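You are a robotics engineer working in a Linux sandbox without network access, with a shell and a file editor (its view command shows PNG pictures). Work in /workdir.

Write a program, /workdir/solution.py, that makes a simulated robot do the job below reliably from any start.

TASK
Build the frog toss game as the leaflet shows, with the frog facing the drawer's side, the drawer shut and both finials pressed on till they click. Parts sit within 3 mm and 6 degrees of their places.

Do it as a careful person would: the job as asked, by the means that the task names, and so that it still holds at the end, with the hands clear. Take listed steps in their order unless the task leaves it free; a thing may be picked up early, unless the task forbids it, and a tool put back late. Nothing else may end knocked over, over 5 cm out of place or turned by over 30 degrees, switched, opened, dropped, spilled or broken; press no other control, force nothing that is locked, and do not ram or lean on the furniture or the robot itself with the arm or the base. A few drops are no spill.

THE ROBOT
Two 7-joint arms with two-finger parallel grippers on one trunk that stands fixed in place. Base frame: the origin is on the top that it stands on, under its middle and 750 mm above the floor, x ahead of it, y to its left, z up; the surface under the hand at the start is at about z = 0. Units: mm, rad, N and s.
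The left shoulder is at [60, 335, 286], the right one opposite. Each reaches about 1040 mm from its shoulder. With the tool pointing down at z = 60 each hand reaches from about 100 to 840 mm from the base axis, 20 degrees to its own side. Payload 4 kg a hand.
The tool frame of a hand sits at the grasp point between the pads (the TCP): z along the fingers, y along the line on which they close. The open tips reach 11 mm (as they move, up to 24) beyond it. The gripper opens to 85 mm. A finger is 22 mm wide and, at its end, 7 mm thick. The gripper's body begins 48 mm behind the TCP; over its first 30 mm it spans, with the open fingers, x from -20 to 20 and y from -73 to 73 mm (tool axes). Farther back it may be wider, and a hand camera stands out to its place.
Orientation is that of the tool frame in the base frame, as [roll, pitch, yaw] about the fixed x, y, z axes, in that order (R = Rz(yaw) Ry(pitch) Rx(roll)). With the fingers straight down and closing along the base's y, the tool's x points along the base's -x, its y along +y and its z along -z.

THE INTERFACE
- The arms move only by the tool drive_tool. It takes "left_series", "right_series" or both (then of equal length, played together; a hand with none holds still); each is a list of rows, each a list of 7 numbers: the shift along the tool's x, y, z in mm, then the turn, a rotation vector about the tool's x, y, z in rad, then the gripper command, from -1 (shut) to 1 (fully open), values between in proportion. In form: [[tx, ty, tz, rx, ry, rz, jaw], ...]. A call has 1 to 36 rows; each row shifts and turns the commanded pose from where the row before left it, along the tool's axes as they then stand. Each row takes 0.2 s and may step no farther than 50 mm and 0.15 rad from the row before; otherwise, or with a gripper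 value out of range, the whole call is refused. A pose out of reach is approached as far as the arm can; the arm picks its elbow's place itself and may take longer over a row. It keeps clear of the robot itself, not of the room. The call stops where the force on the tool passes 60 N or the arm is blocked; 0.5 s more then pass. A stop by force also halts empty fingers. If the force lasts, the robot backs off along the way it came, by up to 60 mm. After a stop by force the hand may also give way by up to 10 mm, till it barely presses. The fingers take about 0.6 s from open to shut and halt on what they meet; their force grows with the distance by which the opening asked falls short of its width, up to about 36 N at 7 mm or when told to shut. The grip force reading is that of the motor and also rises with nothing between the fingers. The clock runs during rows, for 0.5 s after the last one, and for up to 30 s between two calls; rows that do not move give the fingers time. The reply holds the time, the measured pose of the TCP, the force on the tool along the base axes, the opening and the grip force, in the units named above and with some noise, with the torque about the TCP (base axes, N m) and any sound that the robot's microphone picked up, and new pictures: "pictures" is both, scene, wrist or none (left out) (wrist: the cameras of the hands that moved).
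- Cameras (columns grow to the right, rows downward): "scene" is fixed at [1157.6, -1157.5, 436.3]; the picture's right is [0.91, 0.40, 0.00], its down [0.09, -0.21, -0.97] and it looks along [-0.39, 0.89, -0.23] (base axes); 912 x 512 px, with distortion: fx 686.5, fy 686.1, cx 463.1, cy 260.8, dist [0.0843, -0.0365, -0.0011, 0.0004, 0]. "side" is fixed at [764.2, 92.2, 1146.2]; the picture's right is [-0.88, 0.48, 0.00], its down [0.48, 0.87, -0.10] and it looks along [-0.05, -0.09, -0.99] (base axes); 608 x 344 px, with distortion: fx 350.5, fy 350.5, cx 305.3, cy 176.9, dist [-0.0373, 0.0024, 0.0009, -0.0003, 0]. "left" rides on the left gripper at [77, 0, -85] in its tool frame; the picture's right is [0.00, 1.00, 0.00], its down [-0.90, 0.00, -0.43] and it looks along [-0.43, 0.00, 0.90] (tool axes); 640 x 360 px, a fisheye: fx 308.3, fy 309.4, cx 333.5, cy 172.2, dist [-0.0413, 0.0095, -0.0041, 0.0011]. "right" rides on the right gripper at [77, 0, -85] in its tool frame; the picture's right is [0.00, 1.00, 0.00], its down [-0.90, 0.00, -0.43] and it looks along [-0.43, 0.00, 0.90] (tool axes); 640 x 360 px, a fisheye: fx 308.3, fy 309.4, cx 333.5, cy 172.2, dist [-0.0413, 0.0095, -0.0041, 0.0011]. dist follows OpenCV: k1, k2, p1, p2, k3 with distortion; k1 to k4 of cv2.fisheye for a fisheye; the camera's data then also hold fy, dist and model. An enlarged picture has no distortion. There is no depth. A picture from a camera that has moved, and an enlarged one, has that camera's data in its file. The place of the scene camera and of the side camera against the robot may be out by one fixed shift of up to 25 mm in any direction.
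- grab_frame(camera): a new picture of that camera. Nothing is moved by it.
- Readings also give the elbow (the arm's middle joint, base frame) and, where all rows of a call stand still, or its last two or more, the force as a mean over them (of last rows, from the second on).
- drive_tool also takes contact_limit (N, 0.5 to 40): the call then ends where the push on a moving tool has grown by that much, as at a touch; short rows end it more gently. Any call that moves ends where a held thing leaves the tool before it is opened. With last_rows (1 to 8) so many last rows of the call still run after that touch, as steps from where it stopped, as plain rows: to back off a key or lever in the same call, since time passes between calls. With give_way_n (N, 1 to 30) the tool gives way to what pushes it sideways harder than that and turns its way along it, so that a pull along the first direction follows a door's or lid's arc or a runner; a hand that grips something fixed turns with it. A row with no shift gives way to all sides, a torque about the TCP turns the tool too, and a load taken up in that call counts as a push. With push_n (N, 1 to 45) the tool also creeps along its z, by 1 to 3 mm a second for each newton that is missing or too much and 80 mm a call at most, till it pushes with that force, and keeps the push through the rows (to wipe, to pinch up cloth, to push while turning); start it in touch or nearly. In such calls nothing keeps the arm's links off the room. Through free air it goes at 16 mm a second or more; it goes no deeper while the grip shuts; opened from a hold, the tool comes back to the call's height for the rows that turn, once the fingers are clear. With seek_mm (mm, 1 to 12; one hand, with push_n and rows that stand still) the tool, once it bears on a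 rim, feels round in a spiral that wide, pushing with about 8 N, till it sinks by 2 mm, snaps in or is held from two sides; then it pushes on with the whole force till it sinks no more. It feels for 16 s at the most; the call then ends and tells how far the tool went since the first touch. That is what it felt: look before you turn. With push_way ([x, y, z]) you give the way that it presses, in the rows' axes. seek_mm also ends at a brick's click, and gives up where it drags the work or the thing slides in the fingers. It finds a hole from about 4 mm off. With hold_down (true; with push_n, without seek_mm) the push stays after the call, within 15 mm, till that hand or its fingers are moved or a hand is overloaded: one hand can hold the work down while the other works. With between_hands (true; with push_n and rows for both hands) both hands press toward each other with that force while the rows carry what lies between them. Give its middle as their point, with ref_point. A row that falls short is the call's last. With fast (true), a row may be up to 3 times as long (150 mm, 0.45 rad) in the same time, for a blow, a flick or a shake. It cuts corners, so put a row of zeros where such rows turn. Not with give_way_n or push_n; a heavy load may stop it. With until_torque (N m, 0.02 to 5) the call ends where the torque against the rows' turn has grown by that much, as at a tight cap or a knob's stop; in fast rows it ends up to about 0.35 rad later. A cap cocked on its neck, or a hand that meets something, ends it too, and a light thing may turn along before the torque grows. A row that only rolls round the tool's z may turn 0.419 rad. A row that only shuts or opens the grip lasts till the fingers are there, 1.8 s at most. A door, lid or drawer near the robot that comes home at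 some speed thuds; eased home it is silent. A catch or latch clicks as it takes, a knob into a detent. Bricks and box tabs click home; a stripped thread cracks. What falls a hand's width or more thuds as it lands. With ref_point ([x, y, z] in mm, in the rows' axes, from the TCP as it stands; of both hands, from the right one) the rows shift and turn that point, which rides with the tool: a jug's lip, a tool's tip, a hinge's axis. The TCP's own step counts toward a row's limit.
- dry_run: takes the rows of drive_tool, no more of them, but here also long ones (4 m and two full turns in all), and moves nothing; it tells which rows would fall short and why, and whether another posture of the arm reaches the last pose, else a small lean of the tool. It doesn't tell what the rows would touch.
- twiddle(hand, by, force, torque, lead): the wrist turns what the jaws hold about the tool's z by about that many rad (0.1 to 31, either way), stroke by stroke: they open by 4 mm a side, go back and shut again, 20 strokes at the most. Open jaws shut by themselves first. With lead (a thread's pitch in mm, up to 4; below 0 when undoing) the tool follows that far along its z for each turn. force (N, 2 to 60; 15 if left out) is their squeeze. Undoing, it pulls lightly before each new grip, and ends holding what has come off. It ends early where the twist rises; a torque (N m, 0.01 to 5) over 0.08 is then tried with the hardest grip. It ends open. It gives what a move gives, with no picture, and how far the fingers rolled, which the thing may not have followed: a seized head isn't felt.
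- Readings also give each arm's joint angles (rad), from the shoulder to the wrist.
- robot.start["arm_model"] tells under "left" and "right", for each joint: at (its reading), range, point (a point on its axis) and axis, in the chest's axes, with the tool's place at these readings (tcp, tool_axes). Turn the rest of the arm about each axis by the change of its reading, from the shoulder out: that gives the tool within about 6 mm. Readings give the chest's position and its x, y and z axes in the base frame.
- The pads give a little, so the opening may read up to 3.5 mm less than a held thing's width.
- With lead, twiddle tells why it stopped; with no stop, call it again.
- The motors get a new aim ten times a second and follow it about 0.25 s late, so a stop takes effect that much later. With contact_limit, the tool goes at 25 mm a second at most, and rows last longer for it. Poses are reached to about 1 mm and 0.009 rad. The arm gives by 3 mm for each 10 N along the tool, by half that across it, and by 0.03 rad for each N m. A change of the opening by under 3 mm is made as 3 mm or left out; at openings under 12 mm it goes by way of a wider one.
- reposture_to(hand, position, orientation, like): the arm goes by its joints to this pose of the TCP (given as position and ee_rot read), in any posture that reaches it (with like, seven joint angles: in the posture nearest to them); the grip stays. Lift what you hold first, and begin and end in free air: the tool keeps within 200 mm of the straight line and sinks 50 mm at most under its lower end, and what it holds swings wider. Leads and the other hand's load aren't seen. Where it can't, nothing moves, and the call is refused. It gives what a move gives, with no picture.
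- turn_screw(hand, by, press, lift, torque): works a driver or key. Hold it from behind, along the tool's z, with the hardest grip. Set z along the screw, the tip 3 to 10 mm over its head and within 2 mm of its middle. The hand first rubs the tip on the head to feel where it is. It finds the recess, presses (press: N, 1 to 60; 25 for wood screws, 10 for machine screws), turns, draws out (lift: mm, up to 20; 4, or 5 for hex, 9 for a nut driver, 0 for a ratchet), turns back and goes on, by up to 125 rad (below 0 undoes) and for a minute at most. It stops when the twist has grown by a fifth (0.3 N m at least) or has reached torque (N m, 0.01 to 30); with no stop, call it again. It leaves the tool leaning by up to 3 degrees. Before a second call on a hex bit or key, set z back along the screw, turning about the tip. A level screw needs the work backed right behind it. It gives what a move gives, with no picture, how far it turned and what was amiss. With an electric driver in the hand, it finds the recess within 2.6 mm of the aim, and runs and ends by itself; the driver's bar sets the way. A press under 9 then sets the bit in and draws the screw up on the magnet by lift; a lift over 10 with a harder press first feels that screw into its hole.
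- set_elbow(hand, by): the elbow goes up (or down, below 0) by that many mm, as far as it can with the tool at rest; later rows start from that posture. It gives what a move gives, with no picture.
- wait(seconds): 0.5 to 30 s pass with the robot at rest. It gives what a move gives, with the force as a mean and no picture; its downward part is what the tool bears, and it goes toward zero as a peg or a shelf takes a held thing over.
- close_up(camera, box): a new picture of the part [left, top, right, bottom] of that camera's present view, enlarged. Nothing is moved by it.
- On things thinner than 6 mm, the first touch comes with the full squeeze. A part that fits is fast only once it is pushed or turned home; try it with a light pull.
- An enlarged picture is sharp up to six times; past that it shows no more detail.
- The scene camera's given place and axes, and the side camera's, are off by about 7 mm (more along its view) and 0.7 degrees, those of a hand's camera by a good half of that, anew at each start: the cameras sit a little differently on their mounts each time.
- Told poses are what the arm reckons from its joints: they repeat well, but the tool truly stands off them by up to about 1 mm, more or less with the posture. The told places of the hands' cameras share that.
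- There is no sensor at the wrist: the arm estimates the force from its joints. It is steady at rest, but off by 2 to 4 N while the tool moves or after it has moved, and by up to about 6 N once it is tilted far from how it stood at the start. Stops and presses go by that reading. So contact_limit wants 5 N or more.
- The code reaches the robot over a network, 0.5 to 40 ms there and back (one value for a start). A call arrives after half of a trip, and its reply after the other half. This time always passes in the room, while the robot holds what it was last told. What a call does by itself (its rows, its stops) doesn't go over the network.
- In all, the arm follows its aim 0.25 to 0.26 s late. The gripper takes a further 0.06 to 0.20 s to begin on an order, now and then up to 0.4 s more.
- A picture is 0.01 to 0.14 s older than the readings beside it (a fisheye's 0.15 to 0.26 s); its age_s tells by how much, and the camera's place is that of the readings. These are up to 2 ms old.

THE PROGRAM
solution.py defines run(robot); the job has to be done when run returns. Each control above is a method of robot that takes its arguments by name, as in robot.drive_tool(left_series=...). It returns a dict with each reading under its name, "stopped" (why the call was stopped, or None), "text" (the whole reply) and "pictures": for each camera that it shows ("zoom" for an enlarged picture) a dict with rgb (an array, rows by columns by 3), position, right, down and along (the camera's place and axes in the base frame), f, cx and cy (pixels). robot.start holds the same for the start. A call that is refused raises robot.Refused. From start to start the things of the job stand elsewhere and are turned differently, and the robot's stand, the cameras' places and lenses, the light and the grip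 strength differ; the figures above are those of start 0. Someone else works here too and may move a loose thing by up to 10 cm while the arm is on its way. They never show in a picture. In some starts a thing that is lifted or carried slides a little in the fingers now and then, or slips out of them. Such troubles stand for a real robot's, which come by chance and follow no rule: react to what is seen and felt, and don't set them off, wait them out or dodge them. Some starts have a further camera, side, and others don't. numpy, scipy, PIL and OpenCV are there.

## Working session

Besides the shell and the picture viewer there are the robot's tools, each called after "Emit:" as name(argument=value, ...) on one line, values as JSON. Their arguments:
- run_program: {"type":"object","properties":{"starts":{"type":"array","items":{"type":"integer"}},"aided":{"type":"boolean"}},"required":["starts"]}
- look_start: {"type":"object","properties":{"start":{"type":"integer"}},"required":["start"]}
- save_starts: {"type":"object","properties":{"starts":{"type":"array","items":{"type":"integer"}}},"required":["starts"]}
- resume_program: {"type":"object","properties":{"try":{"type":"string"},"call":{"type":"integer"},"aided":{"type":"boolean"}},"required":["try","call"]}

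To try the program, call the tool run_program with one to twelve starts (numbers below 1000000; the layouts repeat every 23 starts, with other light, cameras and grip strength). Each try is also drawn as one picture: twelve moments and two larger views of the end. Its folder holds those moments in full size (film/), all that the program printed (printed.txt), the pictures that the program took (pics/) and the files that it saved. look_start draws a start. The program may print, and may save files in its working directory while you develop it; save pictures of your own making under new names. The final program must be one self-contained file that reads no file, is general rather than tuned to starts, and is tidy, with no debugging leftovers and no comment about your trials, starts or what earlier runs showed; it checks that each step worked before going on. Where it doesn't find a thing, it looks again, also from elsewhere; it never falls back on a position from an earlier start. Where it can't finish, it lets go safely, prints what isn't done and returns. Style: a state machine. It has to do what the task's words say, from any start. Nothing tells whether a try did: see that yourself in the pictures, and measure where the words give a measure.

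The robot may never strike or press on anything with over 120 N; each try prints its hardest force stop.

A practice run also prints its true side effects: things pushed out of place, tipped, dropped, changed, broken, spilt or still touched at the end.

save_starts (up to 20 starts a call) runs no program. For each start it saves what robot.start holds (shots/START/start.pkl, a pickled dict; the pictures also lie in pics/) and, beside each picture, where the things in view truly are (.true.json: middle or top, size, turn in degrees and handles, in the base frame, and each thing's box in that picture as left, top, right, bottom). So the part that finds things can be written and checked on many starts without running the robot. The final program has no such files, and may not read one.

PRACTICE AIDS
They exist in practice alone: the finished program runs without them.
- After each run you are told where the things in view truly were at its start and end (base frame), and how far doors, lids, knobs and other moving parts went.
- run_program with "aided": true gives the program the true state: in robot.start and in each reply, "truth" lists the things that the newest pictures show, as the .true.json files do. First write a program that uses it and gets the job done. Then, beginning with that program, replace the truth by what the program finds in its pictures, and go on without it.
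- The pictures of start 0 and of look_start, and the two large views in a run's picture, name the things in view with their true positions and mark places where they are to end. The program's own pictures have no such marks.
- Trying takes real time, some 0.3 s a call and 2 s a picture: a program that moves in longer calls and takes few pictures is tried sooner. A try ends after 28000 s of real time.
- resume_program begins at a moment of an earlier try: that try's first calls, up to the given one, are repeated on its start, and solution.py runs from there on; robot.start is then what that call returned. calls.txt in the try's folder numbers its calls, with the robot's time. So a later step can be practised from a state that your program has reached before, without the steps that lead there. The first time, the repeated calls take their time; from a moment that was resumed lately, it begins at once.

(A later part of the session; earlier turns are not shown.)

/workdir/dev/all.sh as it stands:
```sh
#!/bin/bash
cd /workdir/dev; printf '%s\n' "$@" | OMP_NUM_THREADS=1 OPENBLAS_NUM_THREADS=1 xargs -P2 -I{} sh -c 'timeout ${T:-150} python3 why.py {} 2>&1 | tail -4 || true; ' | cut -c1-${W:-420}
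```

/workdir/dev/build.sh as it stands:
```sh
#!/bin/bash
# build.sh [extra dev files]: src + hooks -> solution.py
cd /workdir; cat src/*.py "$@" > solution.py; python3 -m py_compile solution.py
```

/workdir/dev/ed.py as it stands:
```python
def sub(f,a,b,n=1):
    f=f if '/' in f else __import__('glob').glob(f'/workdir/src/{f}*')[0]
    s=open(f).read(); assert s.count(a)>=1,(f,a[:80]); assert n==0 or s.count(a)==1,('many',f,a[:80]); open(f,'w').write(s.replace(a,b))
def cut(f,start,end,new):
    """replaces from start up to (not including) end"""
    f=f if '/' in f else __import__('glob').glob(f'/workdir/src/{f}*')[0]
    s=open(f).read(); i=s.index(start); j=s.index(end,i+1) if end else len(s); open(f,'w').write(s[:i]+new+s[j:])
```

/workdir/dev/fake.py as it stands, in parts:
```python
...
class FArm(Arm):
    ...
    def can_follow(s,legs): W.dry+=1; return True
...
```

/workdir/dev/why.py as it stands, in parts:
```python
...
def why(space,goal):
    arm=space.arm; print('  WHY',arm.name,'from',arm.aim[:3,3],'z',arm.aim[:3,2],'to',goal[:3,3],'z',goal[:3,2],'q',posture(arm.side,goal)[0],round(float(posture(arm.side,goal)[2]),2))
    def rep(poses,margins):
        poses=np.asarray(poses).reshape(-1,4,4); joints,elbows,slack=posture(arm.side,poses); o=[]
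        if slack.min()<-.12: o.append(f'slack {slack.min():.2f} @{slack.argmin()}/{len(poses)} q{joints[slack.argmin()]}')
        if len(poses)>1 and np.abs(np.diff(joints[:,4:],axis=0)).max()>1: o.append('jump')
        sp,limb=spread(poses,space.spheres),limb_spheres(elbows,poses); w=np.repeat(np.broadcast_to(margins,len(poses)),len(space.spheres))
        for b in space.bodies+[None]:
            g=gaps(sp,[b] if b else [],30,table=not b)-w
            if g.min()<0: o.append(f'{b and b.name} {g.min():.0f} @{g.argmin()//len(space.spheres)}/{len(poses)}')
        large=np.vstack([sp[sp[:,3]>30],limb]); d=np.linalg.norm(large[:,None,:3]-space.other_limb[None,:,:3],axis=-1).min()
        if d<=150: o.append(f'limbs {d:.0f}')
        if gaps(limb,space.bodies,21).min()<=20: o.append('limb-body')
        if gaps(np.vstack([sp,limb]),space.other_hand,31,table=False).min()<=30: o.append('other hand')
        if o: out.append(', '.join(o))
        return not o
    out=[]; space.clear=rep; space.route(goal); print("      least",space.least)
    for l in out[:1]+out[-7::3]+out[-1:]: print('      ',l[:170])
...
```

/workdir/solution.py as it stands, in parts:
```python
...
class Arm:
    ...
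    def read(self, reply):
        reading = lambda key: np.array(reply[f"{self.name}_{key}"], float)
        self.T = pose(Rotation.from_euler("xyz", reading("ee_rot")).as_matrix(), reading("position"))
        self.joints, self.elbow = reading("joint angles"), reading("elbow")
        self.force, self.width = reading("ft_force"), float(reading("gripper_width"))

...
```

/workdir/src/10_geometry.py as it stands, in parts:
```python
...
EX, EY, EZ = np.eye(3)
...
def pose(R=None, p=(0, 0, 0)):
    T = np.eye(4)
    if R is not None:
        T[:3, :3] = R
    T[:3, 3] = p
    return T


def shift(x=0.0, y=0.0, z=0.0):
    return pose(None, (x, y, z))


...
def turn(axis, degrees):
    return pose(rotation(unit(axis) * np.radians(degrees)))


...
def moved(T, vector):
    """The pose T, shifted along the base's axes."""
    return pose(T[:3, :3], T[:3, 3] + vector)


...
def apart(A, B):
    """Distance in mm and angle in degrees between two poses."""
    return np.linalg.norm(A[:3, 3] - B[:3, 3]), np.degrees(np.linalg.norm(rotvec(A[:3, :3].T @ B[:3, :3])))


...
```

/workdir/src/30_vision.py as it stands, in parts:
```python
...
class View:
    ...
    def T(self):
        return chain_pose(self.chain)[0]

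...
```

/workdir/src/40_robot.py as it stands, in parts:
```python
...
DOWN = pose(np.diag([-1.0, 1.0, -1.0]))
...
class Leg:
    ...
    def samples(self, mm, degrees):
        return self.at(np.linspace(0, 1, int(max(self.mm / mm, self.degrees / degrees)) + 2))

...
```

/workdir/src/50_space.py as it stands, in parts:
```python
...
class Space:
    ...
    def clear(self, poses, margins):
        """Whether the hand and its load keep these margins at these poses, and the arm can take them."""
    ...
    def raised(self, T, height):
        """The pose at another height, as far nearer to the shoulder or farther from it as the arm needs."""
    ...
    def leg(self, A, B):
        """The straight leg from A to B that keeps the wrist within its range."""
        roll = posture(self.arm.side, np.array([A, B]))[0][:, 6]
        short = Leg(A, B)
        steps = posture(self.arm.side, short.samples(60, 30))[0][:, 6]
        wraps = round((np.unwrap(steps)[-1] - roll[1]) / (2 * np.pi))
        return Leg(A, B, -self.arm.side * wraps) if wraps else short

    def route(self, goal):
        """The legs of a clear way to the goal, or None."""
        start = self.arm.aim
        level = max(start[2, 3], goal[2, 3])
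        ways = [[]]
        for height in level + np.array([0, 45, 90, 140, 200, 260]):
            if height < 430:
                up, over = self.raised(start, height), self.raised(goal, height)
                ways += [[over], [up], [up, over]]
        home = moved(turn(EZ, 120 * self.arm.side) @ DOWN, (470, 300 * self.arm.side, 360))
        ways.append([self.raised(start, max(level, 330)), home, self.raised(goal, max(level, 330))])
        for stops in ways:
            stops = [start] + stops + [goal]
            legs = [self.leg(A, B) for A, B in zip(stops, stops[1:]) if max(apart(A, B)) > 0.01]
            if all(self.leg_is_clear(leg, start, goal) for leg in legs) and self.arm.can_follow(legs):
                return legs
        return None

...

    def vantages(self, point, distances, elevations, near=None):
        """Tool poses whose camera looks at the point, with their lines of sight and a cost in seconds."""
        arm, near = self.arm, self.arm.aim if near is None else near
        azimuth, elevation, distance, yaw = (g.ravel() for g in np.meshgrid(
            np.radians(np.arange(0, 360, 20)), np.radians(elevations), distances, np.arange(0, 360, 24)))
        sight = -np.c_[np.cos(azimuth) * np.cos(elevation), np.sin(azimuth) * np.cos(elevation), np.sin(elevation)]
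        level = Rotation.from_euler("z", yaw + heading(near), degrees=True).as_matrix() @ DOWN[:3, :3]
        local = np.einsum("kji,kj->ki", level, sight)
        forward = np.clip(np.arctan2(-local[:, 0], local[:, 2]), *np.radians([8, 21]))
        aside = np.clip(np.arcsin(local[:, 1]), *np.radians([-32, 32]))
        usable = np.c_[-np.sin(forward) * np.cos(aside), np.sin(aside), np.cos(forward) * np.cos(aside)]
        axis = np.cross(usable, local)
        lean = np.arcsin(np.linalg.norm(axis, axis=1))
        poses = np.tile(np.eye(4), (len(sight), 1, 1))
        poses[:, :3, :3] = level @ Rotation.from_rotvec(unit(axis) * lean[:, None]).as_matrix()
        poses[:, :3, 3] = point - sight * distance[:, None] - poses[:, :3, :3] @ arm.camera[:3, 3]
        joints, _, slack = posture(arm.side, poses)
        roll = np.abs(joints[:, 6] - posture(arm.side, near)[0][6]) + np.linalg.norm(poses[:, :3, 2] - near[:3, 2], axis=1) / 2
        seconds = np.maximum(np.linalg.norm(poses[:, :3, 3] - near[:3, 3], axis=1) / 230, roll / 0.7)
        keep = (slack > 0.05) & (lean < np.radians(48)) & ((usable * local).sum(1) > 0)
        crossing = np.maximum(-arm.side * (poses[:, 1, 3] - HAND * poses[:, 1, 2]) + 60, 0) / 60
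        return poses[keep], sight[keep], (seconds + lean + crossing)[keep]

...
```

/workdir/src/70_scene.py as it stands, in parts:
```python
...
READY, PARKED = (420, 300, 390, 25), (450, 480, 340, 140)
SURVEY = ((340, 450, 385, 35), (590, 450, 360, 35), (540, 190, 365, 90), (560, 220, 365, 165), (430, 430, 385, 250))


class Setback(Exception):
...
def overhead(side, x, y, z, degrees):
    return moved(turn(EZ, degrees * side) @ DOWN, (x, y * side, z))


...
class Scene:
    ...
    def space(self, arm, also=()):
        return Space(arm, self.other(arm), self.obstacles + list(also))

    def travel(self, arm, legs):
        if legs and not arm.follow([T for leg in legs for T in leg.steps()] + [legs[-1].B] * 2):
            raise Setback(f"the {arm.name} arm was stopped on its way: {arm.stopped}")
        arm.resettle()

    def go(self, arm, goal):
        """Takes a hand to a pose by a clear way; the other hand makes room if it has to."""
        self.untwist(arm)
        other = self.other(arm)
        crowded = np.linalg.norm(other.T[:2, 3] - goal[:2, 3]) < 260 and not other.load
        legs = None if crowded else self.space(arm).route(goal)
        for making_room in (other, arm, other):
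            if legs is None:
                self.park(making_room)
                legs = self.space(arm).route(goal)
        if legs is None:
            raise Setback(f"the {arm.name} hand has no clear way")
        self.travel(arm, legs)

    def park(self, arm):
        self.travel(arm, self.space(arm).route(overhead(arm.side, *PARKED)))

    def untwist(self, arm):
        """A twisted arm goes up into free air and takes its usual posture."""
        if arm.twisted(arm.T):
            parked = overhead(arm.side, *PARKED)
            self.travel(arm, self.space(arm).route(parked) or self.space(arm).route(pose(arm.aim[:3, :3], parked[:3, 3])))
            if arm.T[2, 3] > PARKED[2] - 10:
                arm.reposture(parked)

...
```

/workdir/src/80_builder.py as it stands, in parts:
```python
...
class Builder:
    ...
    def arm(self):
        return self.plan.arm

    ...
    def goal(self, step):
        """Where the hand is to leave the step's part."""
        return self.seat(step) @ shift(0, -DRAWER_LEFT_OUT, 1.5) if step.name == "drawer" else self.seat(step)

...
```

```bash
cd /workdir/dev && grep -n -B8 -A22 -m1 WHY ../view/w1.txt | cut -c1-230; grep -n -A8 WHY ../view/w1.txt | tail -12 | cut -c1-230
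```

```text
115-    plan ('right', 'short post', array([ 0,  0, 23]), np.int64(22), 38, 38, 'lean', 10, 10) 15.79 16317 1
116-    plan ('right', 'short post', array([ 0,  0, 33]), np.int64(22), 38, 38, 'lean', 40, 50) 9.27 410 2
117-    STATE approach short post
118-    STATE grasp short post
119-    STATE lift short post
120-    STATE check_grip short post
121-    STATE put_down short post
122-  other [450. 480. 340.] put_down short post
123:  WHY right from [560.4  115.79  70.05] z [ 0.03 -0.17 -0.99] to [ 440.   -255.25   67.45] z [ 0.    0.17 -0.98] q [ 0.33  0.58  0.38  2.06 -0.66  0.64 -1.02] 0.39
124-      least [ -0.12 150.    20.    30.  ]
125-       cabinet -30 @12/23, drawer -26 @14/23, frog -7 @7/23, bridge -24 @9/23, tall post -30 @6/23
126-       cabinet -24 @3/23, drawer -0 @3/23, bridge -9 @9/23, tall post -30 @4/23
127-       cabinet -18 @2/23, tall post -30 @4/23
128-       tall post -11 @4/14
129-       tall post -11 @4/14
130-short post: the right hand has no clear way
131-    SETBACK the right hand has no clear way
132-    STATE recover short post
133-    STATE find_cabinet short post
134-    STATE choose short post
135-    STATE check_grip short post
136-    STATE put_down short post
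137-short post: the right hand has no clear way
138-    SETBACK the right hand has no clear way
139-    STATE recover short post
140-    STATE check_grip short post
141-    STATE put_back short post
142-short post: the right hand has no clear way
143-    SETBACK the right hand has no clear way
144-    STATE recover short post
145-    STATE check_grip short post
123:  WHY right from [560.4  115.79  70.05] z [ 0.03 -0.17 -0.99] to [ 440.   -255.25   67.45] z [ 0.    0.17 -0.98] q [ 0.33  0.58  0.38  2.06 -0.66  0.64 -1.02] 0.39
124-      least [ -0.12 150.    20.    30.  ]
125-       cabinet -30 @12/23, drawer -26 @14/23, frog -7 @7/23, bridge -24 @9/23, tall post -30 @6/23
126-       cabinet -24 @3/23, drawer -0 @3/23, bridge -9 @9/23, tall post -30 @4/23
127-       cabinet -18 @2/23, tall post -30 @4/23
128-       tall post -11 @4/14
129-       tall post -11 @4/14
130-short post: the right hand has no clear way
131-    SETBACK the right hand has no clear way
```

```bash
cd /workdir && cat src/60_grasps.py
```

```text
# --------------------------------------------------------------------------------------
# Grasps, and plans that take a part to its place or to a better rest on the table
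# --------------------------------------------------------------------------------------

STANDOFF = 70.0       # the hand comes in straight from this far
MOST_LEAN = 72.0      # degrees between the fingers and straight down


def pinches(name):
    """Where the fingers may take a part: point, line of closing, width, how far the tips may reach
    past the point, and a cost."""
    if name == "drawer":
        return [((0, y, 24), EX, 70, (10,), cost) for y, cost in ((28, 0), (40, 1))]
    if name == "frog":
        return [((0, -12, 30), EX, 34, (9, 5), 0), ((0, 9, 9), EX, 46, (7.5, 3), 0.6), ((0, 0, -5), EX, 24, (3, 6), 4),
                ((0, 0, -5), EY, 16, (3, 6), 4)] + [((15 * s, 0, 1.5), EY, 52, (4, 10), 3) for s in SIDES]
    if name == "wheel":
        across = [turn(EX, a)[:3, 1] for a in range(0, 180, 10)]
        return ([((0, 0, 0), axis, round(np.ptp(SHAPES[name].vertices @ axis)), (14, 10), 0) for axis in across]
                + [(turn(EX, a)[:3, 2] * 10, turn(EX, a)[:3, 1], 3, (5,), 6) for a in (0, 90, 180, 270)])
    if name == "bridge":
        found = [((0, y, 7), EX, 51, (6, 3.5), 1.5 + abs(y) / 5) for y in (0, -3, 3)]
        found += [((22 * s, 0, 4), EX, 7, (4, 1), 4) for s in SIDES]
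        for degrees in (0, -45, 45, -90, 90):
            outward = turn(EY, degrees)[:3, 2]
            found.append((22 * outward + 12 * EZ, EY, 12, (12, 7), abs(degrees) / 55))
            found += [(20 * outward + 12 * EZ, outward, 11, (4, 1), 5)] * (abs(degrees) < 90)
        return found
    if name == "finial":
        return [((0, 0, 13.5), turn(EZ, a)[:3, 0], 24, (11, 8, 5.5), 0) for a in range(0, 180, 15)]
    if "post" in name:
        heights = ((92, 0), (76, 1), (55, 2)) if name == "tall post" else ((33, 0), (23, 0.5), (9, 2))
        found = [((0, 0, z), axis, 22, (16, 10, 5.5, 1, -3), cost) for axis in (EX, EY) for z, cost in heights]
        if name == "short post":
            found += [((0, 0, 15), EZ, 60, (6, 2), 4)] + [((0, 0, -8), axis, 12, (5, 1), 5) for axis in (EX, EY)]
        return found
    top = (lambda x: 70 - 0.397 * x) if name == "side fence" else (lambda x: SHAPES[name].high[2])
    bites = (9.5, 6) if name == "front rail" else (24, 12, 7)
    return [((x, 0, top(x) - 8), EY, 6, bites, abs(x) / 40) for x in (0, -30, 30, -62, 62, -80, 80)
            if abs(x) < SHAPES[name].high[0] - 25]


class Grasps:
    """All the grasps of one kind of part: tool poses in the part's frame, widths, pinched points and costs."""

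    def __init__(self, name):
        self.shape, rows = SHAPES[name], []
        for point, axis, width, bites, cost in pinches(name):
            first = -EZ if abs(axis[2]) < 0.01 else unit(np.cross(axis, EX if abs(axis[0]) < 0.5 else EY))
            for degrees, sign, (k, bite), aside in itertools.product(range(0, 360, 10), SIDES, enumerate(bites), (0, -4, 4)):
                z, y = turn(axis, degrees)[:3, :3] @ first, sign * axis
                x = np.cross(y, z)
                tool = pose(np.c_[x, y, z], point - z * (finger_tip(width) - bite) + x * aside)
                rows.append((tool, width, point, cost + 0.5 * k + abs(aside) / 6))
        self.tools, self.widths, self.points, self.costs = (np.array(column) for column in zip(*rows))
        self.fits = functools.lru_cache(maxsize=None)(self.fits)

    def fits(self, k):
        """Whether the open hand gets there without touching the part."""
        spheres = spread(backed(self.tools[k], (0, 8, 16, 30)), gripper(self.widths[k] + 8).fine)
        return gaps(spheres, [Body(self.shape, np.eye(4))], 3, table=False).min() > 1.8


grasps_of = functools.lru_cache(maxsize=None)(Grasps)


def backed(T, distances):
    return np.array([T @ shift(z=-d) for d in distances])


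def awkwardness(side, tools, widths):
    """A cost for each tool pose; infinite where the arm can't take it or the hand would meet the table."""
    cost, (x, y, z, height) = np.full(len(tools), np.inf), tools[:, 2].T
    lean = np.degrees(np.arccos(np.clip(-z, -1, 1)))
    tips = height + z * finger_tip(widths) - 11 * np.abs(x) - (widths / 2 + 11) * np.abs(y)
    near = np.flatnonzero((lean < MOST_LEAN) & (tips > 1) & (height + 100 * x - 82 * z > 3))
    joints, _, slack = posture(side, tools[near])
    slack = np.minimum(slack, posture(side, tools[near] @ shift(z=-STANDOFF))[2])
    cost[near] = np.where(slack > 0.03, (lean[near] / 28) ** 2 + 2 * np.maximum(np.abs(joints[:, 6]) - 1.8, 0)
                          + 5 * np.maximum(0.3 - slack, 0) + np.maximum(-side * tools[near, 1, 3] - 120, 0) / 40, np.inf)
    return cost


def placing_cost(side, target, came_from, grasps, index=slice(None)):
    """The awkwardness of some grasps with the part at a target; the arm has to reach where it comes from as well."""
    costs = awkwardness(side, target @ grasps.tools[index], grasps.widths[index])
    usable = np.flatnonzero(np.isfinite(costs))
    costs[usable[posture(side, moved(target, came_from) @ grasps.tools[index][usable])[2] < 0.03]] = np.inf
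    return costs


def room(side, tool, width, bodies, came_from=None):
    """How the hand fits at a pose and on its way in: the opening to use, and a cost that is infinite if it doesn't."""
    poses = backed(tool, np.r_[7:40:8, 50, STANDOFF])
    if came_from is not None:
        poses = np.concatenate([poses, [moved(tool, came_from * share) for share in np.linspace(0.1, 1, 8)]])
    if gaps(limb_spheres(posture(side, poses[::3])[1], poses[::3]), bodies, 26).min() > 25:
        for extra, margin, cost in ((16, 3.5, 0), (9, 2.5, 0.8), (8, 1.0, 2)):
            opening = int(min(max(width, 7) + extra, OPEN))
            hands = np.vstack([gripper(opening).fine, gripper(width).fine[::3]])
            if all(gaps(spread(some, hands), bodies, margin + 1).min() > margin for some in (tool, poses)):
                return opening, cost
    return None, np.inf


class Plan:
    """A part, the arm and grasp that take it, and the pose that it is to get."""

    def __init__(self, arm, part, tool, width, point, opening, target, release, final, cost=0.0):
        self.arm, self.part, self.tool, self.width, self.point = arm, part, tool, width, point
        self.opening, self.target, self.release, self.final, self.cost = opening, target, release, final, cost
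        self.symmetry = np.eye(4)     # the turn of the part against its place that doesn't show
        self.failures, self.cabinet_checked = 0, False


def distrust(barred, side, tools):
    """A cost for tool poses that are like those which have failed."""
    return sum(3 * np.exp(-(((tools - T)[..., :3, :] * [60, 60, 60, 1] / 35) ** 2).sum((-1, -2))) for s, T in barred if s == side)


def best_plan(arms, parts, targets, bodies, came_from, final, barred=()):
    """The cheapest way to take one of the parts to one of the targets (pose, cost), or None."""
    options = []
    for arm, part in itertools.product(arms, parts):
        grasps = grasps_of(part.name)
        taking = grasps.costs + awkwardness(arm.side, part.T @ grasps.tools, grasps.widths)
        taking += distrust(barred, arm.side, part.T @ grasps.tools)
        usable = np.flatnonzero(np.isfinite(taking))
        for target, extra in targets:
            costs = taking[usable] + extra + 1.2 * placing_cost(arm.side, target, came_from, grasps, usable)
            options += [(costs[i], arm, part, usable[i], target) for i in np.flatnonzero(np.isfinite(costs))]
    options.sort(key=lambda option: option[0])

    @functools.lru_cache(maxsize=None)
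    def room_to_take(arm, part, k):
        grasps, others = grasps_of(part.name), [b for b in bodies if b is not part]
        return room(arm.side, part.T @ grasps.tools[k], grasps.widths[k], others, 40 * EZ) if grasps.fits(k) else (0, np.inf)

    best, least, tried = None, np.inf, 0
    for cost, arm, part, k, target in options:
        if cost >= least or tried > 400:
            break
        opening, taking = room_to_take(arm, part, k)
        if cost + taking < least:
            grasps, others, tried = grasps_of(part.name), [b for b in bodies if b is not part], tried + 1
            release, placing = room(arm.side, target @ grasps.tools[k], grasps.widths[k], others, came_from)
            if cost + taking + placing < least:
                least = cost + taking + placing
                best = Plan(arm, part, grasps.tools[k], grasps.widths[k], grasps.points[k], opening, target, release, final, least)
    log("plan", best and (best.arm.name, best.part.name, best.point, best.width, best.opening, best.release, "lean", round(angle((best.part.T @ best.tool)[:3, 2], -EZ)), round(angle((best.target @ best.tool)[:3, 2], -EZ))), round(least, 2), len(options), tried)  # dev
    return best


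# For each kind, the directions in its own frame that point up when it rests on the table, and a cost
RESTS = {"frog": [((0, 0.41, 0.91), 0), ((0, -0.41, 0.91), 0), ((0.57, 0, 0.82), 1), ((-0.57, 0, 0.82), 1),
                  ((0, 0.96, 0.26), 6), ((0.98, 0.04, -0.19), 8), ((-0.98, 0.04, -0.19), 8)],
         "bridge": [(EZ, 0), (EY, 9), (-EY, 9)],
         "finial": [(EZ, 0)] + [(turn(EZ, a)[:3, :3] @ (0.99, 0, 0.11), 6) for a in range(0, 360, 30)],
         "short post": [(EZ, 0)] + [(s * axis, 6) for axis in (EX, EY) for s in SIDES],
         "tall post": [(s * axis, 0) for axis in (EX, EY) for s in SIDES]}


def resting(name, up, spot, degrees):
    """The pose of a part that rests at a spot."""
    shape, T = SHAPES[name], turn(EZ, degrees) @ aligning(up, EZ)
    return moved(T, spot - np.r_[apply(T, shape.middle)[:2], apply(T, shape.vertices)[:, 2].min()])


def free_spots(table, bodies, near, count):
    """Bare spots of the table and the trays, those with much room, within easy reach and near some points first."""
    spots = lattice((280, -620, 0), (760, 621, 1), 20.0).reshape(-1, 3)
    spots = spots[within(table, spots, 60)]
    level = np.ones(len(spots), bool)
    for tray in (body for body in bodies if body.name in HOLDERS):
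        slab, local = tray.shape.solids[0], apply(inv(tray.T), spots)
        outside = np.maximum(slab.low - local, local - slab.high)[:, :2].max(1)
        spots[outside < 0, 2] = TRAY
        level &= np.abs(outside) > 40
    bodies = [Body(Shape(b.shape.solids[1:], 1e3), b.T) if b.name in HOLDERS else b for b in bodies]
    free = np.min([gaps(spheres_at(spots + z * EZ), bodies, 130, table=False) + z / 2 for z in (3, 30, 60)], axis=0)
    from_base = np.linalg.norm(np.abs(spots) - shoulder_of(1) * [1, 1, 0], axis=1)
    cost = np.mean([np.linalg.norm(spots - p, axis=1) for p in near], axis=0) / 6 - free + np.maximum(np.abs(from_base - 480) - 70, 0) / 2
    chosen = []
    for k in np.argsort(cost):
        if level[k] and free[k] > 45 and len(chosen) < count and all(np.linalg.norm(spots[k] - spot) > 120 for spot in chosen):
            chosen.append(spots[k])
    return chosen


def rest_targets(arms, part, spots, goals, bodies, came_from):
    """Poses in which to put a part down, each with a cost for taking it on from there to a goal."""
    grasps, targets = grasps_of(part.name), []
    placing = {arm: np.array([grasps.costs + placing_cost(arm.side, goal, came_from, grasps) for goal in goals]) for arm in arms}

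    @functools.lru_cache(maxsize=None)
    def has_room(arm, k):
        tool = goals[placing[arm][:, k].argmin()] @ grasps.tools[k]
        return grasps.fits(k) and np.isfinite(room(arm.side, tool, grasps.widths[k], bodies, came_from)[1])

    def onward(arm, T):
        usable = np.flatnonzero(np.isfinite(placing[arm].min(0)))
        costs = placing[arm][:, usable].min(0) + awkwardness(arm.side, T @ grasps.tools[usable], grasps.widths[usable])
        return next((costs[i] for i in np.argsort(costs)[:np.isfinite(costs).sum()] if has_room(arm, usable[i])), 25)

    for (up, cost), (k, spot), degrees in itertools.product(RESTS[part.name], enumerate(spots), range(0, 360, 45)):
        T = resting(part.name, up, spot, degrees)
        cost += k + min(onward(arm, T) for arm in arms) + 6 * sum(angle(up, before) < 10 for before in part.rests)
        targets.append((T, cost))
        if part.name == "finial" and up[2] < 0.5:     # the fingers may need room under it
            targets.append((moved(T, 4.5 * EZ), cost + 3))
    return targets


def rest_plan(arms, part, spots, bodies, barred, goals, came_from):
    """A plan to put a part down so that it can be taken from there to one of the goals; failing that, so that
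    it can be stood up from there; failing that, anyhow. Or None."""
    if part.name not in RESTS:
        return None
    others, plans = [body for body in bodies if body is not part], []
    upright = [resting(part.name, RESTS[part.name][0][0], spot, degrees) for spot in spots for degrees in range(0, 360, 90)]
    for goals, came_from, extra in ((goals, came_from, 0), (upright, 30 * EZ, 8)):
        targets = rest_targets(arms, part, spots, goals, others, came_from) if goals else []
        for _ in range(8):
            plan = best_plan(arms, [part], [(T, cost + extra) for T, cost in targets], bodies, 30 * EZ, False, barred)
            if not plan or (plan.cost > 25 + extra and plans):
                break
            if best_plan(arms, [Body(part.shape, plan.target, part.name)], [(goal, 0) for goal in goals], others, came_from, True):
                return plan
            plans.append(plan)
            targets = [(T, cost) for T, cost in targets if (apart(T, plan.target) > np.array([20, 50])).any()]
    return plans[0] if plans else None


CABINET_GRASP = shift(0, 1, 79.5) @ DOWN     # through the frog's and the wheel's holes

# Where the hand is, in the cabinet's frame, when it brings a large part, and how far it reaches at that height
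FARTHEST = {"drawer": [(0, -240, 660)], "back board": [(0, 81, 610)], "side fence": [(-116, 0, 615), (116, 0, 615)]}


def beyond_reach(side, spots, reach):
    """By how much these spots of the table are too far or too near for a hand that points down."""
    distance = np.linalg.norm(spots - shoulder_of(side)[:2], axis=-1)
    return np.maximum(distance - reach, 315 - distance)


def cabinet_places(cabinet, table, bodies, cost_of_moving):
    """Places with room for building and for the drawer's way in, the best first, each with the things in the way."""
    grid = lattice((380, -200, -180), (640, 201, 180), 10.0).reshape(-1, 3)
    grid = np.vstack([(*cabinet.T[:2, 3], heading(cabinet.T)), grid])
    c, s = np.cos(np.radians(grid[:, 2])), np.sin(np.radians(grid[:, 2]))
    swing = np.abs((grid[:, 2] - heading(cabinet.T) + 180) % 360 - 180)
    cost = (np.linalg.norm(grid[:, :2] - cabinet.T[:2, 3], axis=1) / 10 + swing / 12 + np.abs(grid[:, 1]) / 10
            + np.maximum(np.abs(grid[:, 0] - 470) - 40, 0) / 4)
    cost[1:] += cost_of_moving
    for x, y in corners(130, 95, 0)[::2, :2]:
        cost[~within(table, grid[:, :2] + np.c_[c * x - s * y, s * x + c * y], 15)] = np.inf
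    for body in bodies:     # a large part has to be put in by a hand that can fetch it
        sides = [side for side in SIDES if beyond_reach(side, apply(body.T, (0, 28, 0))[:2], 675) <= 0] or SIDES
        for x, y, reach in FARTHEST.get(body.name, ()):
            spots = grid[:, :2] + np.c_[c * x - s * y, s * x + c * y]
            cost += np.clip(2 * np.min([beyond_reach(side, spots, reach) for side in sides], axis=0), 0, 100)
    in_the_way = {}
    for body in bodies:
        marks = apply(body.T, cover(body.shape.solids, 16, 0)[:, :3])
        marks = marks[np.unique(np.c_[np.rint(marks[:, :2] / 8), marks[:, 2] > TRAY + 1.5], axis=0, return_index=True)[1]]
        marks, live = marks[marks[:, 2] < 150], np.flatnonzero(np.isfinite(cost))
        offset = (marks[None, :, :2] - grid[live, None, :2]).astype(np.float32)
        x = np.abs(offset[..., 0] * c[live, None] + offset[..., 1] * s[live, None])
        y = offset[..., 1] * c[live, None] - offset[..., 0] * s[live, None]
        gap = np.maximum(x - 130, np.abs(y) - 95)
        lane = np.maximum(x - 105, np.abs(y + 190) - 95)[:, (marks[:, 2] > TRAY + 1.5) | (body.name not in HOLDERS)].min(1, initial=99)
        near = np.minimum(gap.min(1), 99 if body.name == "drawer" else lane)
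        cost[live] += np.maximum(30 - near, 0) / 5 + np.maximum(70 - gap[:, marks[:, 2] > 100].min(1, initial=99), 0) / 8
        in_the_way[body] = set(live[near < 10])
        cost[live[near < 10]] += 60 if body.name in SMALL_PARTS else np.inf
    return [(shift(*grid[k, :2]) @ turn(EZ, grid[k, 2]), [b for b in bodies if k in in_the_way[b]])
            for k in np.argsort(cost)[:300] if np.isfinite(cost[k])]


def cabinet_plan(arms, cabinet, place, bodies, barred):
    """A plan to shift the cabinet, and the poses that it passes, as low as its way allows; or None."""
    outline, start = cover(cabinet.shape.solids[:3], 10, 0), cabinet.T
    tools = [(arm, CABINET_GRASP @ flip) for arm in arms for flip in HALF_TURN]
    vias = [place[:3, 3], start[:3, 3]] + list(lattice((440, -80, 0), (660, 81, 1), 70.0).reshape(-1, 3))
    for height, via in itertools.product((16, 42, 68, 160), [None] + vias):
        stops = [start, place] if via is None else [start, pose(start[:3, :3], via), pose(place[:3, :3], via), place]
        stops = [moved(T, (height - T[2, 3]) * EZ) for T in stops]
        way = np.concatenate([Leg(A, B).samples(10, 4) for A, B in zip(stops, stops[1:])])
        reach = min(gaps(spread(T, outline), bodies, 9, table=False).min() for T in (stops[0], stops[-1]))
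        if reach > 2 and all(gaps(spread(some, outline), bodies, 9, table=False).min() > min(6, reach - 0.5)
                             for some in (way[::5], way)):
            costs = [awkwardness(arm.side, way @ tool, 53).max() + distrust(barred, arm.side, start @ tool) for arm, tool in tools]
            if np.isfinite(min(costs)):
                arm, tool = tools[int(np.argmin(costs))]
                return Plan(arm, cabinet, tool, 53, np.array([0, 1, 62.0]), 57, place, 57, False), stops
    return None
```

```bash
cd /workdir/dev && python3 --version && python3 - <<'EOF'
from ed import *
cut('50','    def route(self, goal):','    def vantages(','''    def route(self, goal, margins=(22,)):
        """The legs of a clear way to the goal that keeps the first of these margins that can be kept, or None."""
        start = self.arm.aim
        level = max(start[2, 3], goal[2, 3])
        ways = [[]]
        for height in level + np.array([0, 45, 90, 140, 200, 260]):
            if height < 430:
                up, over = self.raised(start, height), self.raised(goal, height)
                ways += [[over], [up], [up, over]]
        home = moved(turn(EZ, 120 * self.arm.side) @ DOWN, (470, 300 * self.arm.side, 360))
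        high, back = max(level, 330), start @ shift(z=-90)
        ways += [[self.raised(start, high), home, self.raised(goal, high)], [back, self.raised(back, high), self.raised(goal, high)]]
        for margin, stops in itertools.product(margins, ways):
            stops = [start] + stops + [goal]
            legs = [self.leg(A, B) for A, B in zip(stops, stops[1:]) if max(apart(A, B)) > 0.01]
            if all(self.leg_is_clear(leg, start, goal, margin) for leg in legs) and self.arm.can_follow(legs):
                return legs
        return None

    def leg_is_clear(self, leg, start, goal, margin):
        poses = leg.samples(max(margin, 8), 9)
        from_end = np.min([np.linalg.norm(poses[:, :3, 3] - T[:3, 3], axis=1)
                           + 60 * np.linalg.norm(poses[:, :3, :3] - T[:3, :3], axis=(1, 2)) for T in (start, goal)], axis=0)
        return self.clear(poses, np.clip(0.3 * from_end - 3, -3, margin))

''')
sub('70','''                legs = self.space(arm).route(goal)
        if legs is None:''','''                legs = self.space(arm).route(goal, MARGINS)
        if legs is None:''')
sub('70','self.travel(arm, self.space(arm).route(overhead(arm.side, *PARKED)))','self.travel(arm, self.space(arm).route(overhead(arm.side, *PARKED), MARGINS))')
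sub('70','''self.space(arm).route(parked) or self.space(arm).route(pose(arm.aim[:3, :3], parked[:3, 3])))''','''self.space(arm).route(parked) or self.space(arm).route(pose(arm.aim[:3, :3], parked[:3, 3]), MARGINS))''')
sub('70','''(430, 430, 385, 250))
''','''(430, 430, 385, 250))
MARGINS = (22, 9, 3)    # a hand that has to get somewhere keeps the first of these that it can
''')
sub('/workdir/dev/why.py','space.route(goal)','space.route(goal)')
EOF
T=280 W=300 ./all.sh 1 7 18 9
```

```text
Python 3.13.15
== 7: cab [538.  14.],-22 -> [470.  30.],-10 rows 2936 dry 74 cpu 27 rests [] nowatch 0 ['plan_step/finial 12s']
      The game is built. x1
== 1: cab [457. -10.],148 -> [440. -10.],-10 rows 3116 dry 76 cpu 30 rests ['short post'] nowatch 0 []
      The game is built. x1
== 9: cab [599.  52.],-13 -> [500.  80.],10 rows 3622 dry 98 cpu 74 rests ['drawer', 'frog', 'bridge', 'bridge', 'bridge'] nowatch 0 ['plan_step/bridge 14s', 'plan_step/finial 14s']
      The game is built. x1
== 18: cab [565.  11.],8 -> [450.  30.],0 rows 3589 dry 94 cpu 100 rests ['bridge', 'bridge', 'bridge', 'bridge'] nowatch 0 ['plan_step/bridge 24s', 'plan_step/bridge 17s', 'plan_step/bridge 14s', 'plan_step/finial 13s']
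      other [200.41 -28.19 299.57] carry frog x1 |   WHY right from [ 450. -480.  340.] z [ 0.  0. -1.] to [450.    51.51 145.12] z [-0.    0.17 -0.98] q [ 0.9   0.65  0.33  1.53 -0.43  0.92 -1.96] 0.5 x1 |       least [ -0.12 150.    20.    30.  ] x1 |        cabinet -3 @23/27, other hand x2 |     
```

```bash
cd /workdir && dev/build.sh dev/hook.py && python3 -c "import ast;ast.parse(open('solution.py').read())"
```

```text
(no output)
```

Emit:
run_program(starts=[10,13,11,7])

```text
start 10: the program ran to its end; ended at 825 s after 596 calls; force stops 0; side effects: none; picture: runs/025_start10/film.png
truly, at the start (base frame, mm): frog game cabinet middle [460.0, -47.0, 48.0], turned -165.0 degrees; short post middle [420.0, 246.0, 38.0], turned 12.0 degrees; short post middle [468.0, 294.0, 38.0], turned -147.0 degrees; tall post middle [574.0, 177.0, 77.0], turned 93.0 degrees; tall post middle [639.0, 180.0, 77.0], turned 93.0 degrees; back board middle [539.0, 370.0, 61.0], turned -177.0 degrees; front rail middle [541.0, 328.0, 23.0], turned -177.0 degrees; side fence middle [579.0, 288.0, 58.0], turned -177.0 degrees; side fence middle [581.0, 246.0, 58.0], turned -177.0 degrees; brass bridge middle [641.0, -433.0, 31.0], turned 119.0 degrees; brass bridge middle [664.0, -319.0, 31.0], turned -121.0 degrees; brass frog middle [605.0, -240.0, 38.0], turned 96.0 degrees; paddle wheel middle [555.0, -325.0, 30.0], turned 86.0 degrees; token drawer middle [385.0, -391.0, 30.0], turned -13.0 degrees; finial middle [592.0, -451.0, 20.0], turned -17.0 degrees; finial middle [550.0, -405.0, 20.0], turned 86.0 degrees
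truly, at the end (base frame, mm): frog game cabinet middle [429.0, -40.0, 48.0], turned 80.0 degrees; short post middle [489.0, -168.0, 83.0], turned 80.0 degrees; short post middle [528.0, 61.0, 83.0], turned 171.0 degrees; tall post middle [368.0, 88.0, 120.0], turned -100.0 degrees; tall post middle [329.0, -140.0, 120.0], turned -9.0 degrees; back board middle [349.0, -26.0, 121.0], turned 80.0 degrees; front rail middle [508.0, -54.0, 83.0], turned 80.0 degrees; side fence middle [410.0, -154.0, 118.0], turned 170.0 degrees; side fence middle [448.0, 74.0, 118.0], turned 170.0 degrees; brass bridge middle [453.0, -109.0, 82.0], turned -100.0 degrees; brass bridge middle [475.0, 17.0, 82.0], turned -100.0 degrees; brass frog middle [396.0, -34.0, 88.0], turned 81.0 degrees; paddle wheel middle [468.0, -46.0, 88.0], turned 80.0 degrees; token drawer middle [464.0, -45.0, 32.0], turned 80.0 degrees; finial middle [368.0, 88.0, 190.0], turned -60.0 degrees; finial middle [329.0, -140.0, 190.0], turned 33.0 degrees
wheel: the wheel didn't go in
The game is built.

start 13: the program ran to its end; ended at 826 s after 587 calls; force stops 0; side effects: none; picture: runs/025_start13/film.png
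truly, at the start (base frame, mm): frog game cabinet middle [443.0, 41.0, 48.0], turned -169.0 degrees; short post middle [452.0, 321.0, 38.0], turned -44.0 degrees; short post middle [484.0, 272.0, 38.0], turned -89.0 degrees; tall post middle [575.0, 252.0, 77.0], turned 93.0 degrees; tall post middle [640.0, 255.0, 77.0], turned 93.0 degrees; back board middle [541.0, 446.0, 61.0], turned -177.0 degrees; front rail middle [543.0, 404.0, 23.0], turned -177.0 degrees; side fence middle [580.0, 364.0, 58.0], turned -177.0 degrees; side fence middle [582.0, 322.0, 58.0], turned -177.0 degrees; brass bridge middle [633.0, -365.0, 27.0], turned 134.0 degrees; brass bridge middle [644.0, -203.0, 31.0], turned 157.0 degrees; brass frog middle [691.0, -143.0, 29.0], turned 177.0 degrees; paddle wheel middle [564.0, -213.0, 30.0], turned 92.0 degrees; token drawer middle [455.0, -247.0, 30.0], turned 92.0 degrees; finial middle [605.0, -312.0, 20.0], turned -11.0 degrees; finial middle [590.0, -148.0, 20.0], turned -4.0 degrees
truly, at the end (base frame, mm): frog game cabinet middle [449.0, 42.0, 48.0], turned -10.0 degrees; short post middle [549.0, -58.0, 83.0], turned 79.0 degrees; short post middle [321.0, -16.0, 83.0], turned -12.0 degrees; tall post middle [350.0, 143.0, 120.0], turned -100.0 degrees; tall post middle [578.0, 101.0, 120.0], turned 170.0 degrees; back board middle [464.0, 123.0, 121.0], turned -10.0 degrees; front rail middle [435.0, -37.0, 83.0], turned 170.0 degrees; side fence middle [336.0, 64.0, 118.0], turned 80.0 degrees; side fence middle [564.0, 22.0, 118.0], turned 80.0 degrees; brass bridge middle [506.0, -4.0, 82.0], turned 169.0 degrees; brass bridge middle [380.0, 19.0, 82.0], turned 169.0 degrees; brass frog middle [455.0, 75.0, 88.0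], turned -10.0 degrees; paddle wheel middle [442.0, 4.0, 88.0], turned -10.0 degrees; token drawer middle [442.0, 8.0, 32.0], turned -10.0 degrees; finial middle [350.0, 143.0, 190.0], turned 120.0 degrees; finial middle [578.0, 101.0, 190.0], turned 28.0 degrees
The game is built.

start 11: the program ran to its end; ended at 507 s after 233 calls; force stops 0; side effects: none; picture: runs/025_start11/film.png
truly, at the start (base frame, mm): frog game cabinet middle [536.0, -17.0, 48.0], turned 86.0 degrees; short post middle [465.0, 320.0, 38.0], turned -90.0 degrees; short post middle [615.0, 172.0, 30.0], turned -37.0 degrees; tall post middle [640.0, 221.0, 77.0], turned 93.0 degrees; tall post middle [705.0, 224.0, 77.0], turned 93.0 degrees; back board middle [606.0, 415.0, 61.0], turned -177.0 degrees; front rail middle [608.0, 373.0, 23.0], turned -177.0 degrees; side fence middle [645.0, 332.0, 58.0], turned -177.0 degrees; side fence middle [647.0, 290.0, 58.0], turned -177.0 degrees; brass bridge middle [740.0, -376.0, 27.0], turned -121.0 degrees; brass bridge middle [745.0, -283.0, 27.0], turned -38.0 degrees; brass frog middle [743.0, -184.0, 29.0], turned 92.0 degrees; paddle wheel middle [614.0, -275.0, 30.0], turned 90.0 degrees; token drawer middle [504.0, -305.0, 30.0], turned 90.0 degrees; finial middle [594.0, -448.0, 12.0], turned -39.0 degrees; finial middle [673.0, -268.0, 20.0], turned 103.0 degrees
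truly, at the end (base frame, mm): frog game cabinet middle [490.0, 9.0, 48.0], turned 90.0 degrees; short post middle [465.0, 320.0, 38.0], turned -90.0 degrees; short post middle [615.0, 172.0, 30.0], turned -37.0 degrees; tall post middle [640.0, 221.0, 77.0], turned 93.0 degrees; tall post middle [705.0, 224.0, 77.0], turned 93.0 degrees; back board middle [606.0, 415.0, 61.0], turned -177.0 degrees; front rail middle [608.0, 373.0, 23.0], turned -177.0 degrees; side fence middle [645.0, 332.0, 58.0], turned -177.0 degrees; side fence middle [647.0, 290.0, 58.0], turned -177.0 degrees; brass bridge middle [740.0, -376.0, 27.0], turned -121.0 degrees; brass bridge middle [745.0, -283.0, 27.0], turned -38.0 degrees; brass frog middle [743.0, -184.0, 29.0], turned 92.0 degrees; paddle wheel middle [614.0, -275.0, 30.0], turned 90.0 degrees; token drawer middle [584.0, 9.0, 32.0], turned 90.0 degrees; finial middle [594.0, -448.0, 12.0], turned -39.0 degrees; finial middle [673.0, -268.0, 20.0], turned 103.0 degrees
drawer: no hand can get there
drawer: no hand can get there
drawer: no hand can get there
drawer: no hand can get there
drawer: no hand can get there
drawer: no hand can get there
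drawer: no hand can get there
drawer: no hand can get there
drawer: no hand can get there
drawer: no hand can get there
drawer: no hand can get there
Not done: drawer, frog, wheel, bridge, bridge, tall post, tall post, short post, short post, back board, front rail, side fence, side fence, finial, finial

start 7: the program ran to its end; ended at 884 s after 639 calls; force stops 0; side effects: none; picture: runs/025_start7/film.png
truly, at the start (base frame, mm): frog game cabinet middle [539.0, 14.0, 48.0], turned -22.0 degrees; short post middle [446.0, 375.0, 38.0], turned -24.0 degrees; short post middle [671.0, 435.0, 30.0], turned 166.0 degrees; tall post middle [601.0, 214.0, 77.0], turned 87.0 degrees; tall post middle [666.0, 210.0, 77.0], turned 87.0 degrees; back board middle [586.0, 410.0, 61.0], turned 177.0 degrees; front rail middle [584.0, 368.0, 23.0], turned 177.0 degrees; side fence middle [617.0, 324.0, 58.0], turned 177.0 degrees; side fence middle [615.0, 282.0, 58.0], turned 177.0 degrees; brass bridge middle [674.0, -377.0, 31.0], turned 79.0 degrees; brass bridge middle [731.0, -325.0, 23.0], turned -105.0 degrees; brass frog middle [708.0, -188.0, 38.0], turned -27.0 degrees; paddle wheel middle [604.0, -245.0, 30.0], turned 89.0 degrees; token drawer middle [493.0, -273.0, 30.0], turned 89.0 degrees; finial middle [563.0, -428.0, 12.0], turned -2.0 degrees; finial middle [603.0, -325.0, 20.0], turned 89.0 degrees
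truly, at the end (base frame, mm): frog game cabinet middle [471.0, 31.0, 48.0], turned -10.0 degrees; short post middle [571.0, -69.0, 83.0], turned 80.0 degrees; short post middle [343.0, -28.0, 83.0], turned -10.0 degrees; tall post middle [600.0, 91.0, 120.0], turned 170.0 degrees; tall post middle [372.0, 132.0, 120.0], turned -100.0 degrees; back board middle [486.0, 112.0, 121.0], turned -10.0 degrees; front rail middle [458.0, -48.0, 83.0], turned 170.0 degrees; side fence middle [586.0, 11.0, 118.0], turned 80.0 degrees; side fence middle [357.0, 52.0, 118.0], turned 80.0 degrees; brass bridge middle [402.0, 8.0, 82.0], turned 170.0 degrees; brass bridge middle [528.0, -15.0, 82.0], turned -10.0 degrees; brass frog middle [477.0, 64.0, 88.0], turned -10.0 degrees; paddle wheel middle [464.0, -8.0, 88.0], turned -10.0 degrees; token drawer middle [465.0, -3.0, 32.0], turned -10.0 degrees; finial middle [600.0, 91.0, 190.0], turned 71.0 degrees; finial middle [372.0, 132.0, 190.0], turned -61.0 degrees
drawer: it has come open
The game is built.
```

```bash
cd /workdir && grep -v -E "resettle" runs/025_start11/log.txt | sed -n '18,75p' | cut -c1-200
```

```text
[  78.3 #51] identify [ 734. -186.   38.] 3 frog 4 0.79 [ 739.77 -184.91    9.84] head 91.5 tilt 0.3
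[  87.7 #60] identify [ 740. -378.   38.] 3 bridge 1 0.85 [ 738.66 -378.01   13.75] head 58.8 tilt 10.1
[  95.9 #69] identify [ 674. -268.   28.] 3 bridge 0 0 None
[  95.9 #69] identify [ 674. -268.   28.] 3 finial 10 0.9 [ 672.57 -268.24    9.99] head -37.4 tilt 0.9
[ 103.7 #78] identify [ 742. -282.   32.] 3 bridge 1 0.9 [ 742.62 -282.6    14.3 ] head 142.0 tilt 10.3
[ 112.1 #87] identify [ 594. -448.   18.] 3 finial 10 0.9 [ 593.76 -448.16    1.76] head -94.9 tilt 0.4
[ 112.1 #87] STATE choose drawer
[ 112.1 #87] STATE make_room drawer
[ 112.1 #87] place [490.  10.   0.] head 90.0 tilt 0.0 []
[ 112.1 #87] STATE approach drawer
[ 118.1 #90] standoff cabinet 0.9 [-0.18  0.68  0.06] 0.0
[ 118.1 #90] STATE grasp drawer
[ 125.1 #94] grasp True 53.2 53 [-0.38 -0.27 -0.84] [1.1 3.  0.6]
[ 125.1 #94] STATE shift_cabinet drawer
[ 128.0 #96] carried [ 0.3 -0.4 -8.4] 53.2 [ 0.2 -0.4  0.1]
[ 130.5 #98] set down [-0.5 -0.1 -5.8] 53.2 [-0.2  -0.4   0.64]
[ 140.1 #107] cabinet now [488.95   8.9   -0.03] head 89.7 tilt 0.0 [1.35 0.19]
[ 140.1 #107] STATE choose drawer
[ 140.1 #107] STATE make_room drawer
[ 140.1 #107] place [488.95   8.9    0.  ] head 89.7 tilt 0.0 []
[ 140.1 #107] STATE plan_step drawer
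[ 140.1 #107] plan ('right', 'drawer', array([ 0, 28, 24]), np.int64(70), 85, 85, 'lean', 10, 10) 0.78 42 1
[ 140.1 #107] STATE approach drawer
[ 144.7 #110] standoff drawer 0.76 [-0.28  0.32 -0.07] 0.4
[ 144.7 #110] STATE grasp drawer
[ 152.1 #114] grasp True 70.0 70 [-0.15 -0.19 -0.31] [-0.8  1.6  4.6]
[ 152.1 #114] STATE lift drawer
[ 154.8 #115] STATE check_grip drawer
[ 154.8 #116] grip drawer 1 [0.77 0.72 0.71 0.73 0.72] [0.77] [ 0.12 -0.24  0.51] [-0.06 -0.51  0.07] w 70.0
[ 154.8 #116] STATE carry drawer
[ 166.0 #123] watch [-0.13 -0.73 -0.67] [-0. -1.  0.]
[ 166.0 #123] STATE line_up drawer
[ 166.0 #125] grip drawer 2 [0.81 0.76 0.76 0.76 0.76] [0.85 0.87] [0.17 0.36 1.09] [ 0.03 -0.22  0.11] w 70.0
[ 166.0 #125] line up [-15.66   1.58 -13.47] 0.13
[ 169.7 #128] grip drawer 2 [0.8  0.75 0.75 0.74 0.75] [0.84 0.88] [-0.02  0.3   1.48] [ 0.03 -0.22  0.09] w 70.0
[ 169.7 #128] line up [ 0.98 -0.36  0.15] 0.12
[ 169.7 #128] STATE insert drawer
[ 172.3 #129] entry [-0.53  0.08  0.3 ] [ 4.  -1.1 -4.2]
[ 174.7 #130] entered [ 0.47 -0.11 -0.48] [ 2.8 -3.9 -2.7]
[ 180.8 #131] inserted [-0.53 -0.35 -0.8 ] [-0.7 -1.4 -1.2]
[ 180.8 #133] grip drawer 2 [0.83 0.78 0.78 0.78 0.78] [0.85 0.86] [0.01 0.04 0.56] [-0.01 -0.38  0.1 ] w 70.0
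[ 180.8 #133] short -1.1 [-0.01  1.1   0.09] 0.1
[ 180.8 #133] STATE release drawer
[ 186.5 #138] check drawer 2 0.85 [  0.04 -59.4    0.99] [59.38  0.11]
[ 186.5 #138] STATE choose drawer
[ 186.5 #138] STATE shut_drawer drawer
[ 186.5 #138] SETBACK no hand can get there
[ 186.5 #138] STATE recover drawer
[ 189.5 #139] STATE survey drawer
[ 213.7 #148] confirm back board [0.31 0.09] 0.87
[ 213.7 #148] confirm side fence [0.38 0.11] 0.88
[ 213.7 #148] confirm side fence [0.27 0.06] 0.86
[ 213.7 #148] confirm front rail [0.36 0.32] 0.91
[ 213.7 #148] confirm tall post [0.11 0.55] 0.84
[ 213.7 #148] confirm tall post [0.43 0.13] 0.87
[ 213.7 #148] confirm wheel [0.32 3.67] 0.85
[ 213.7 #148] confirm short post [0.82 0.36] 0.88
[ 213.7 #148] confirm short post [0.84 0.65] 0.85
```

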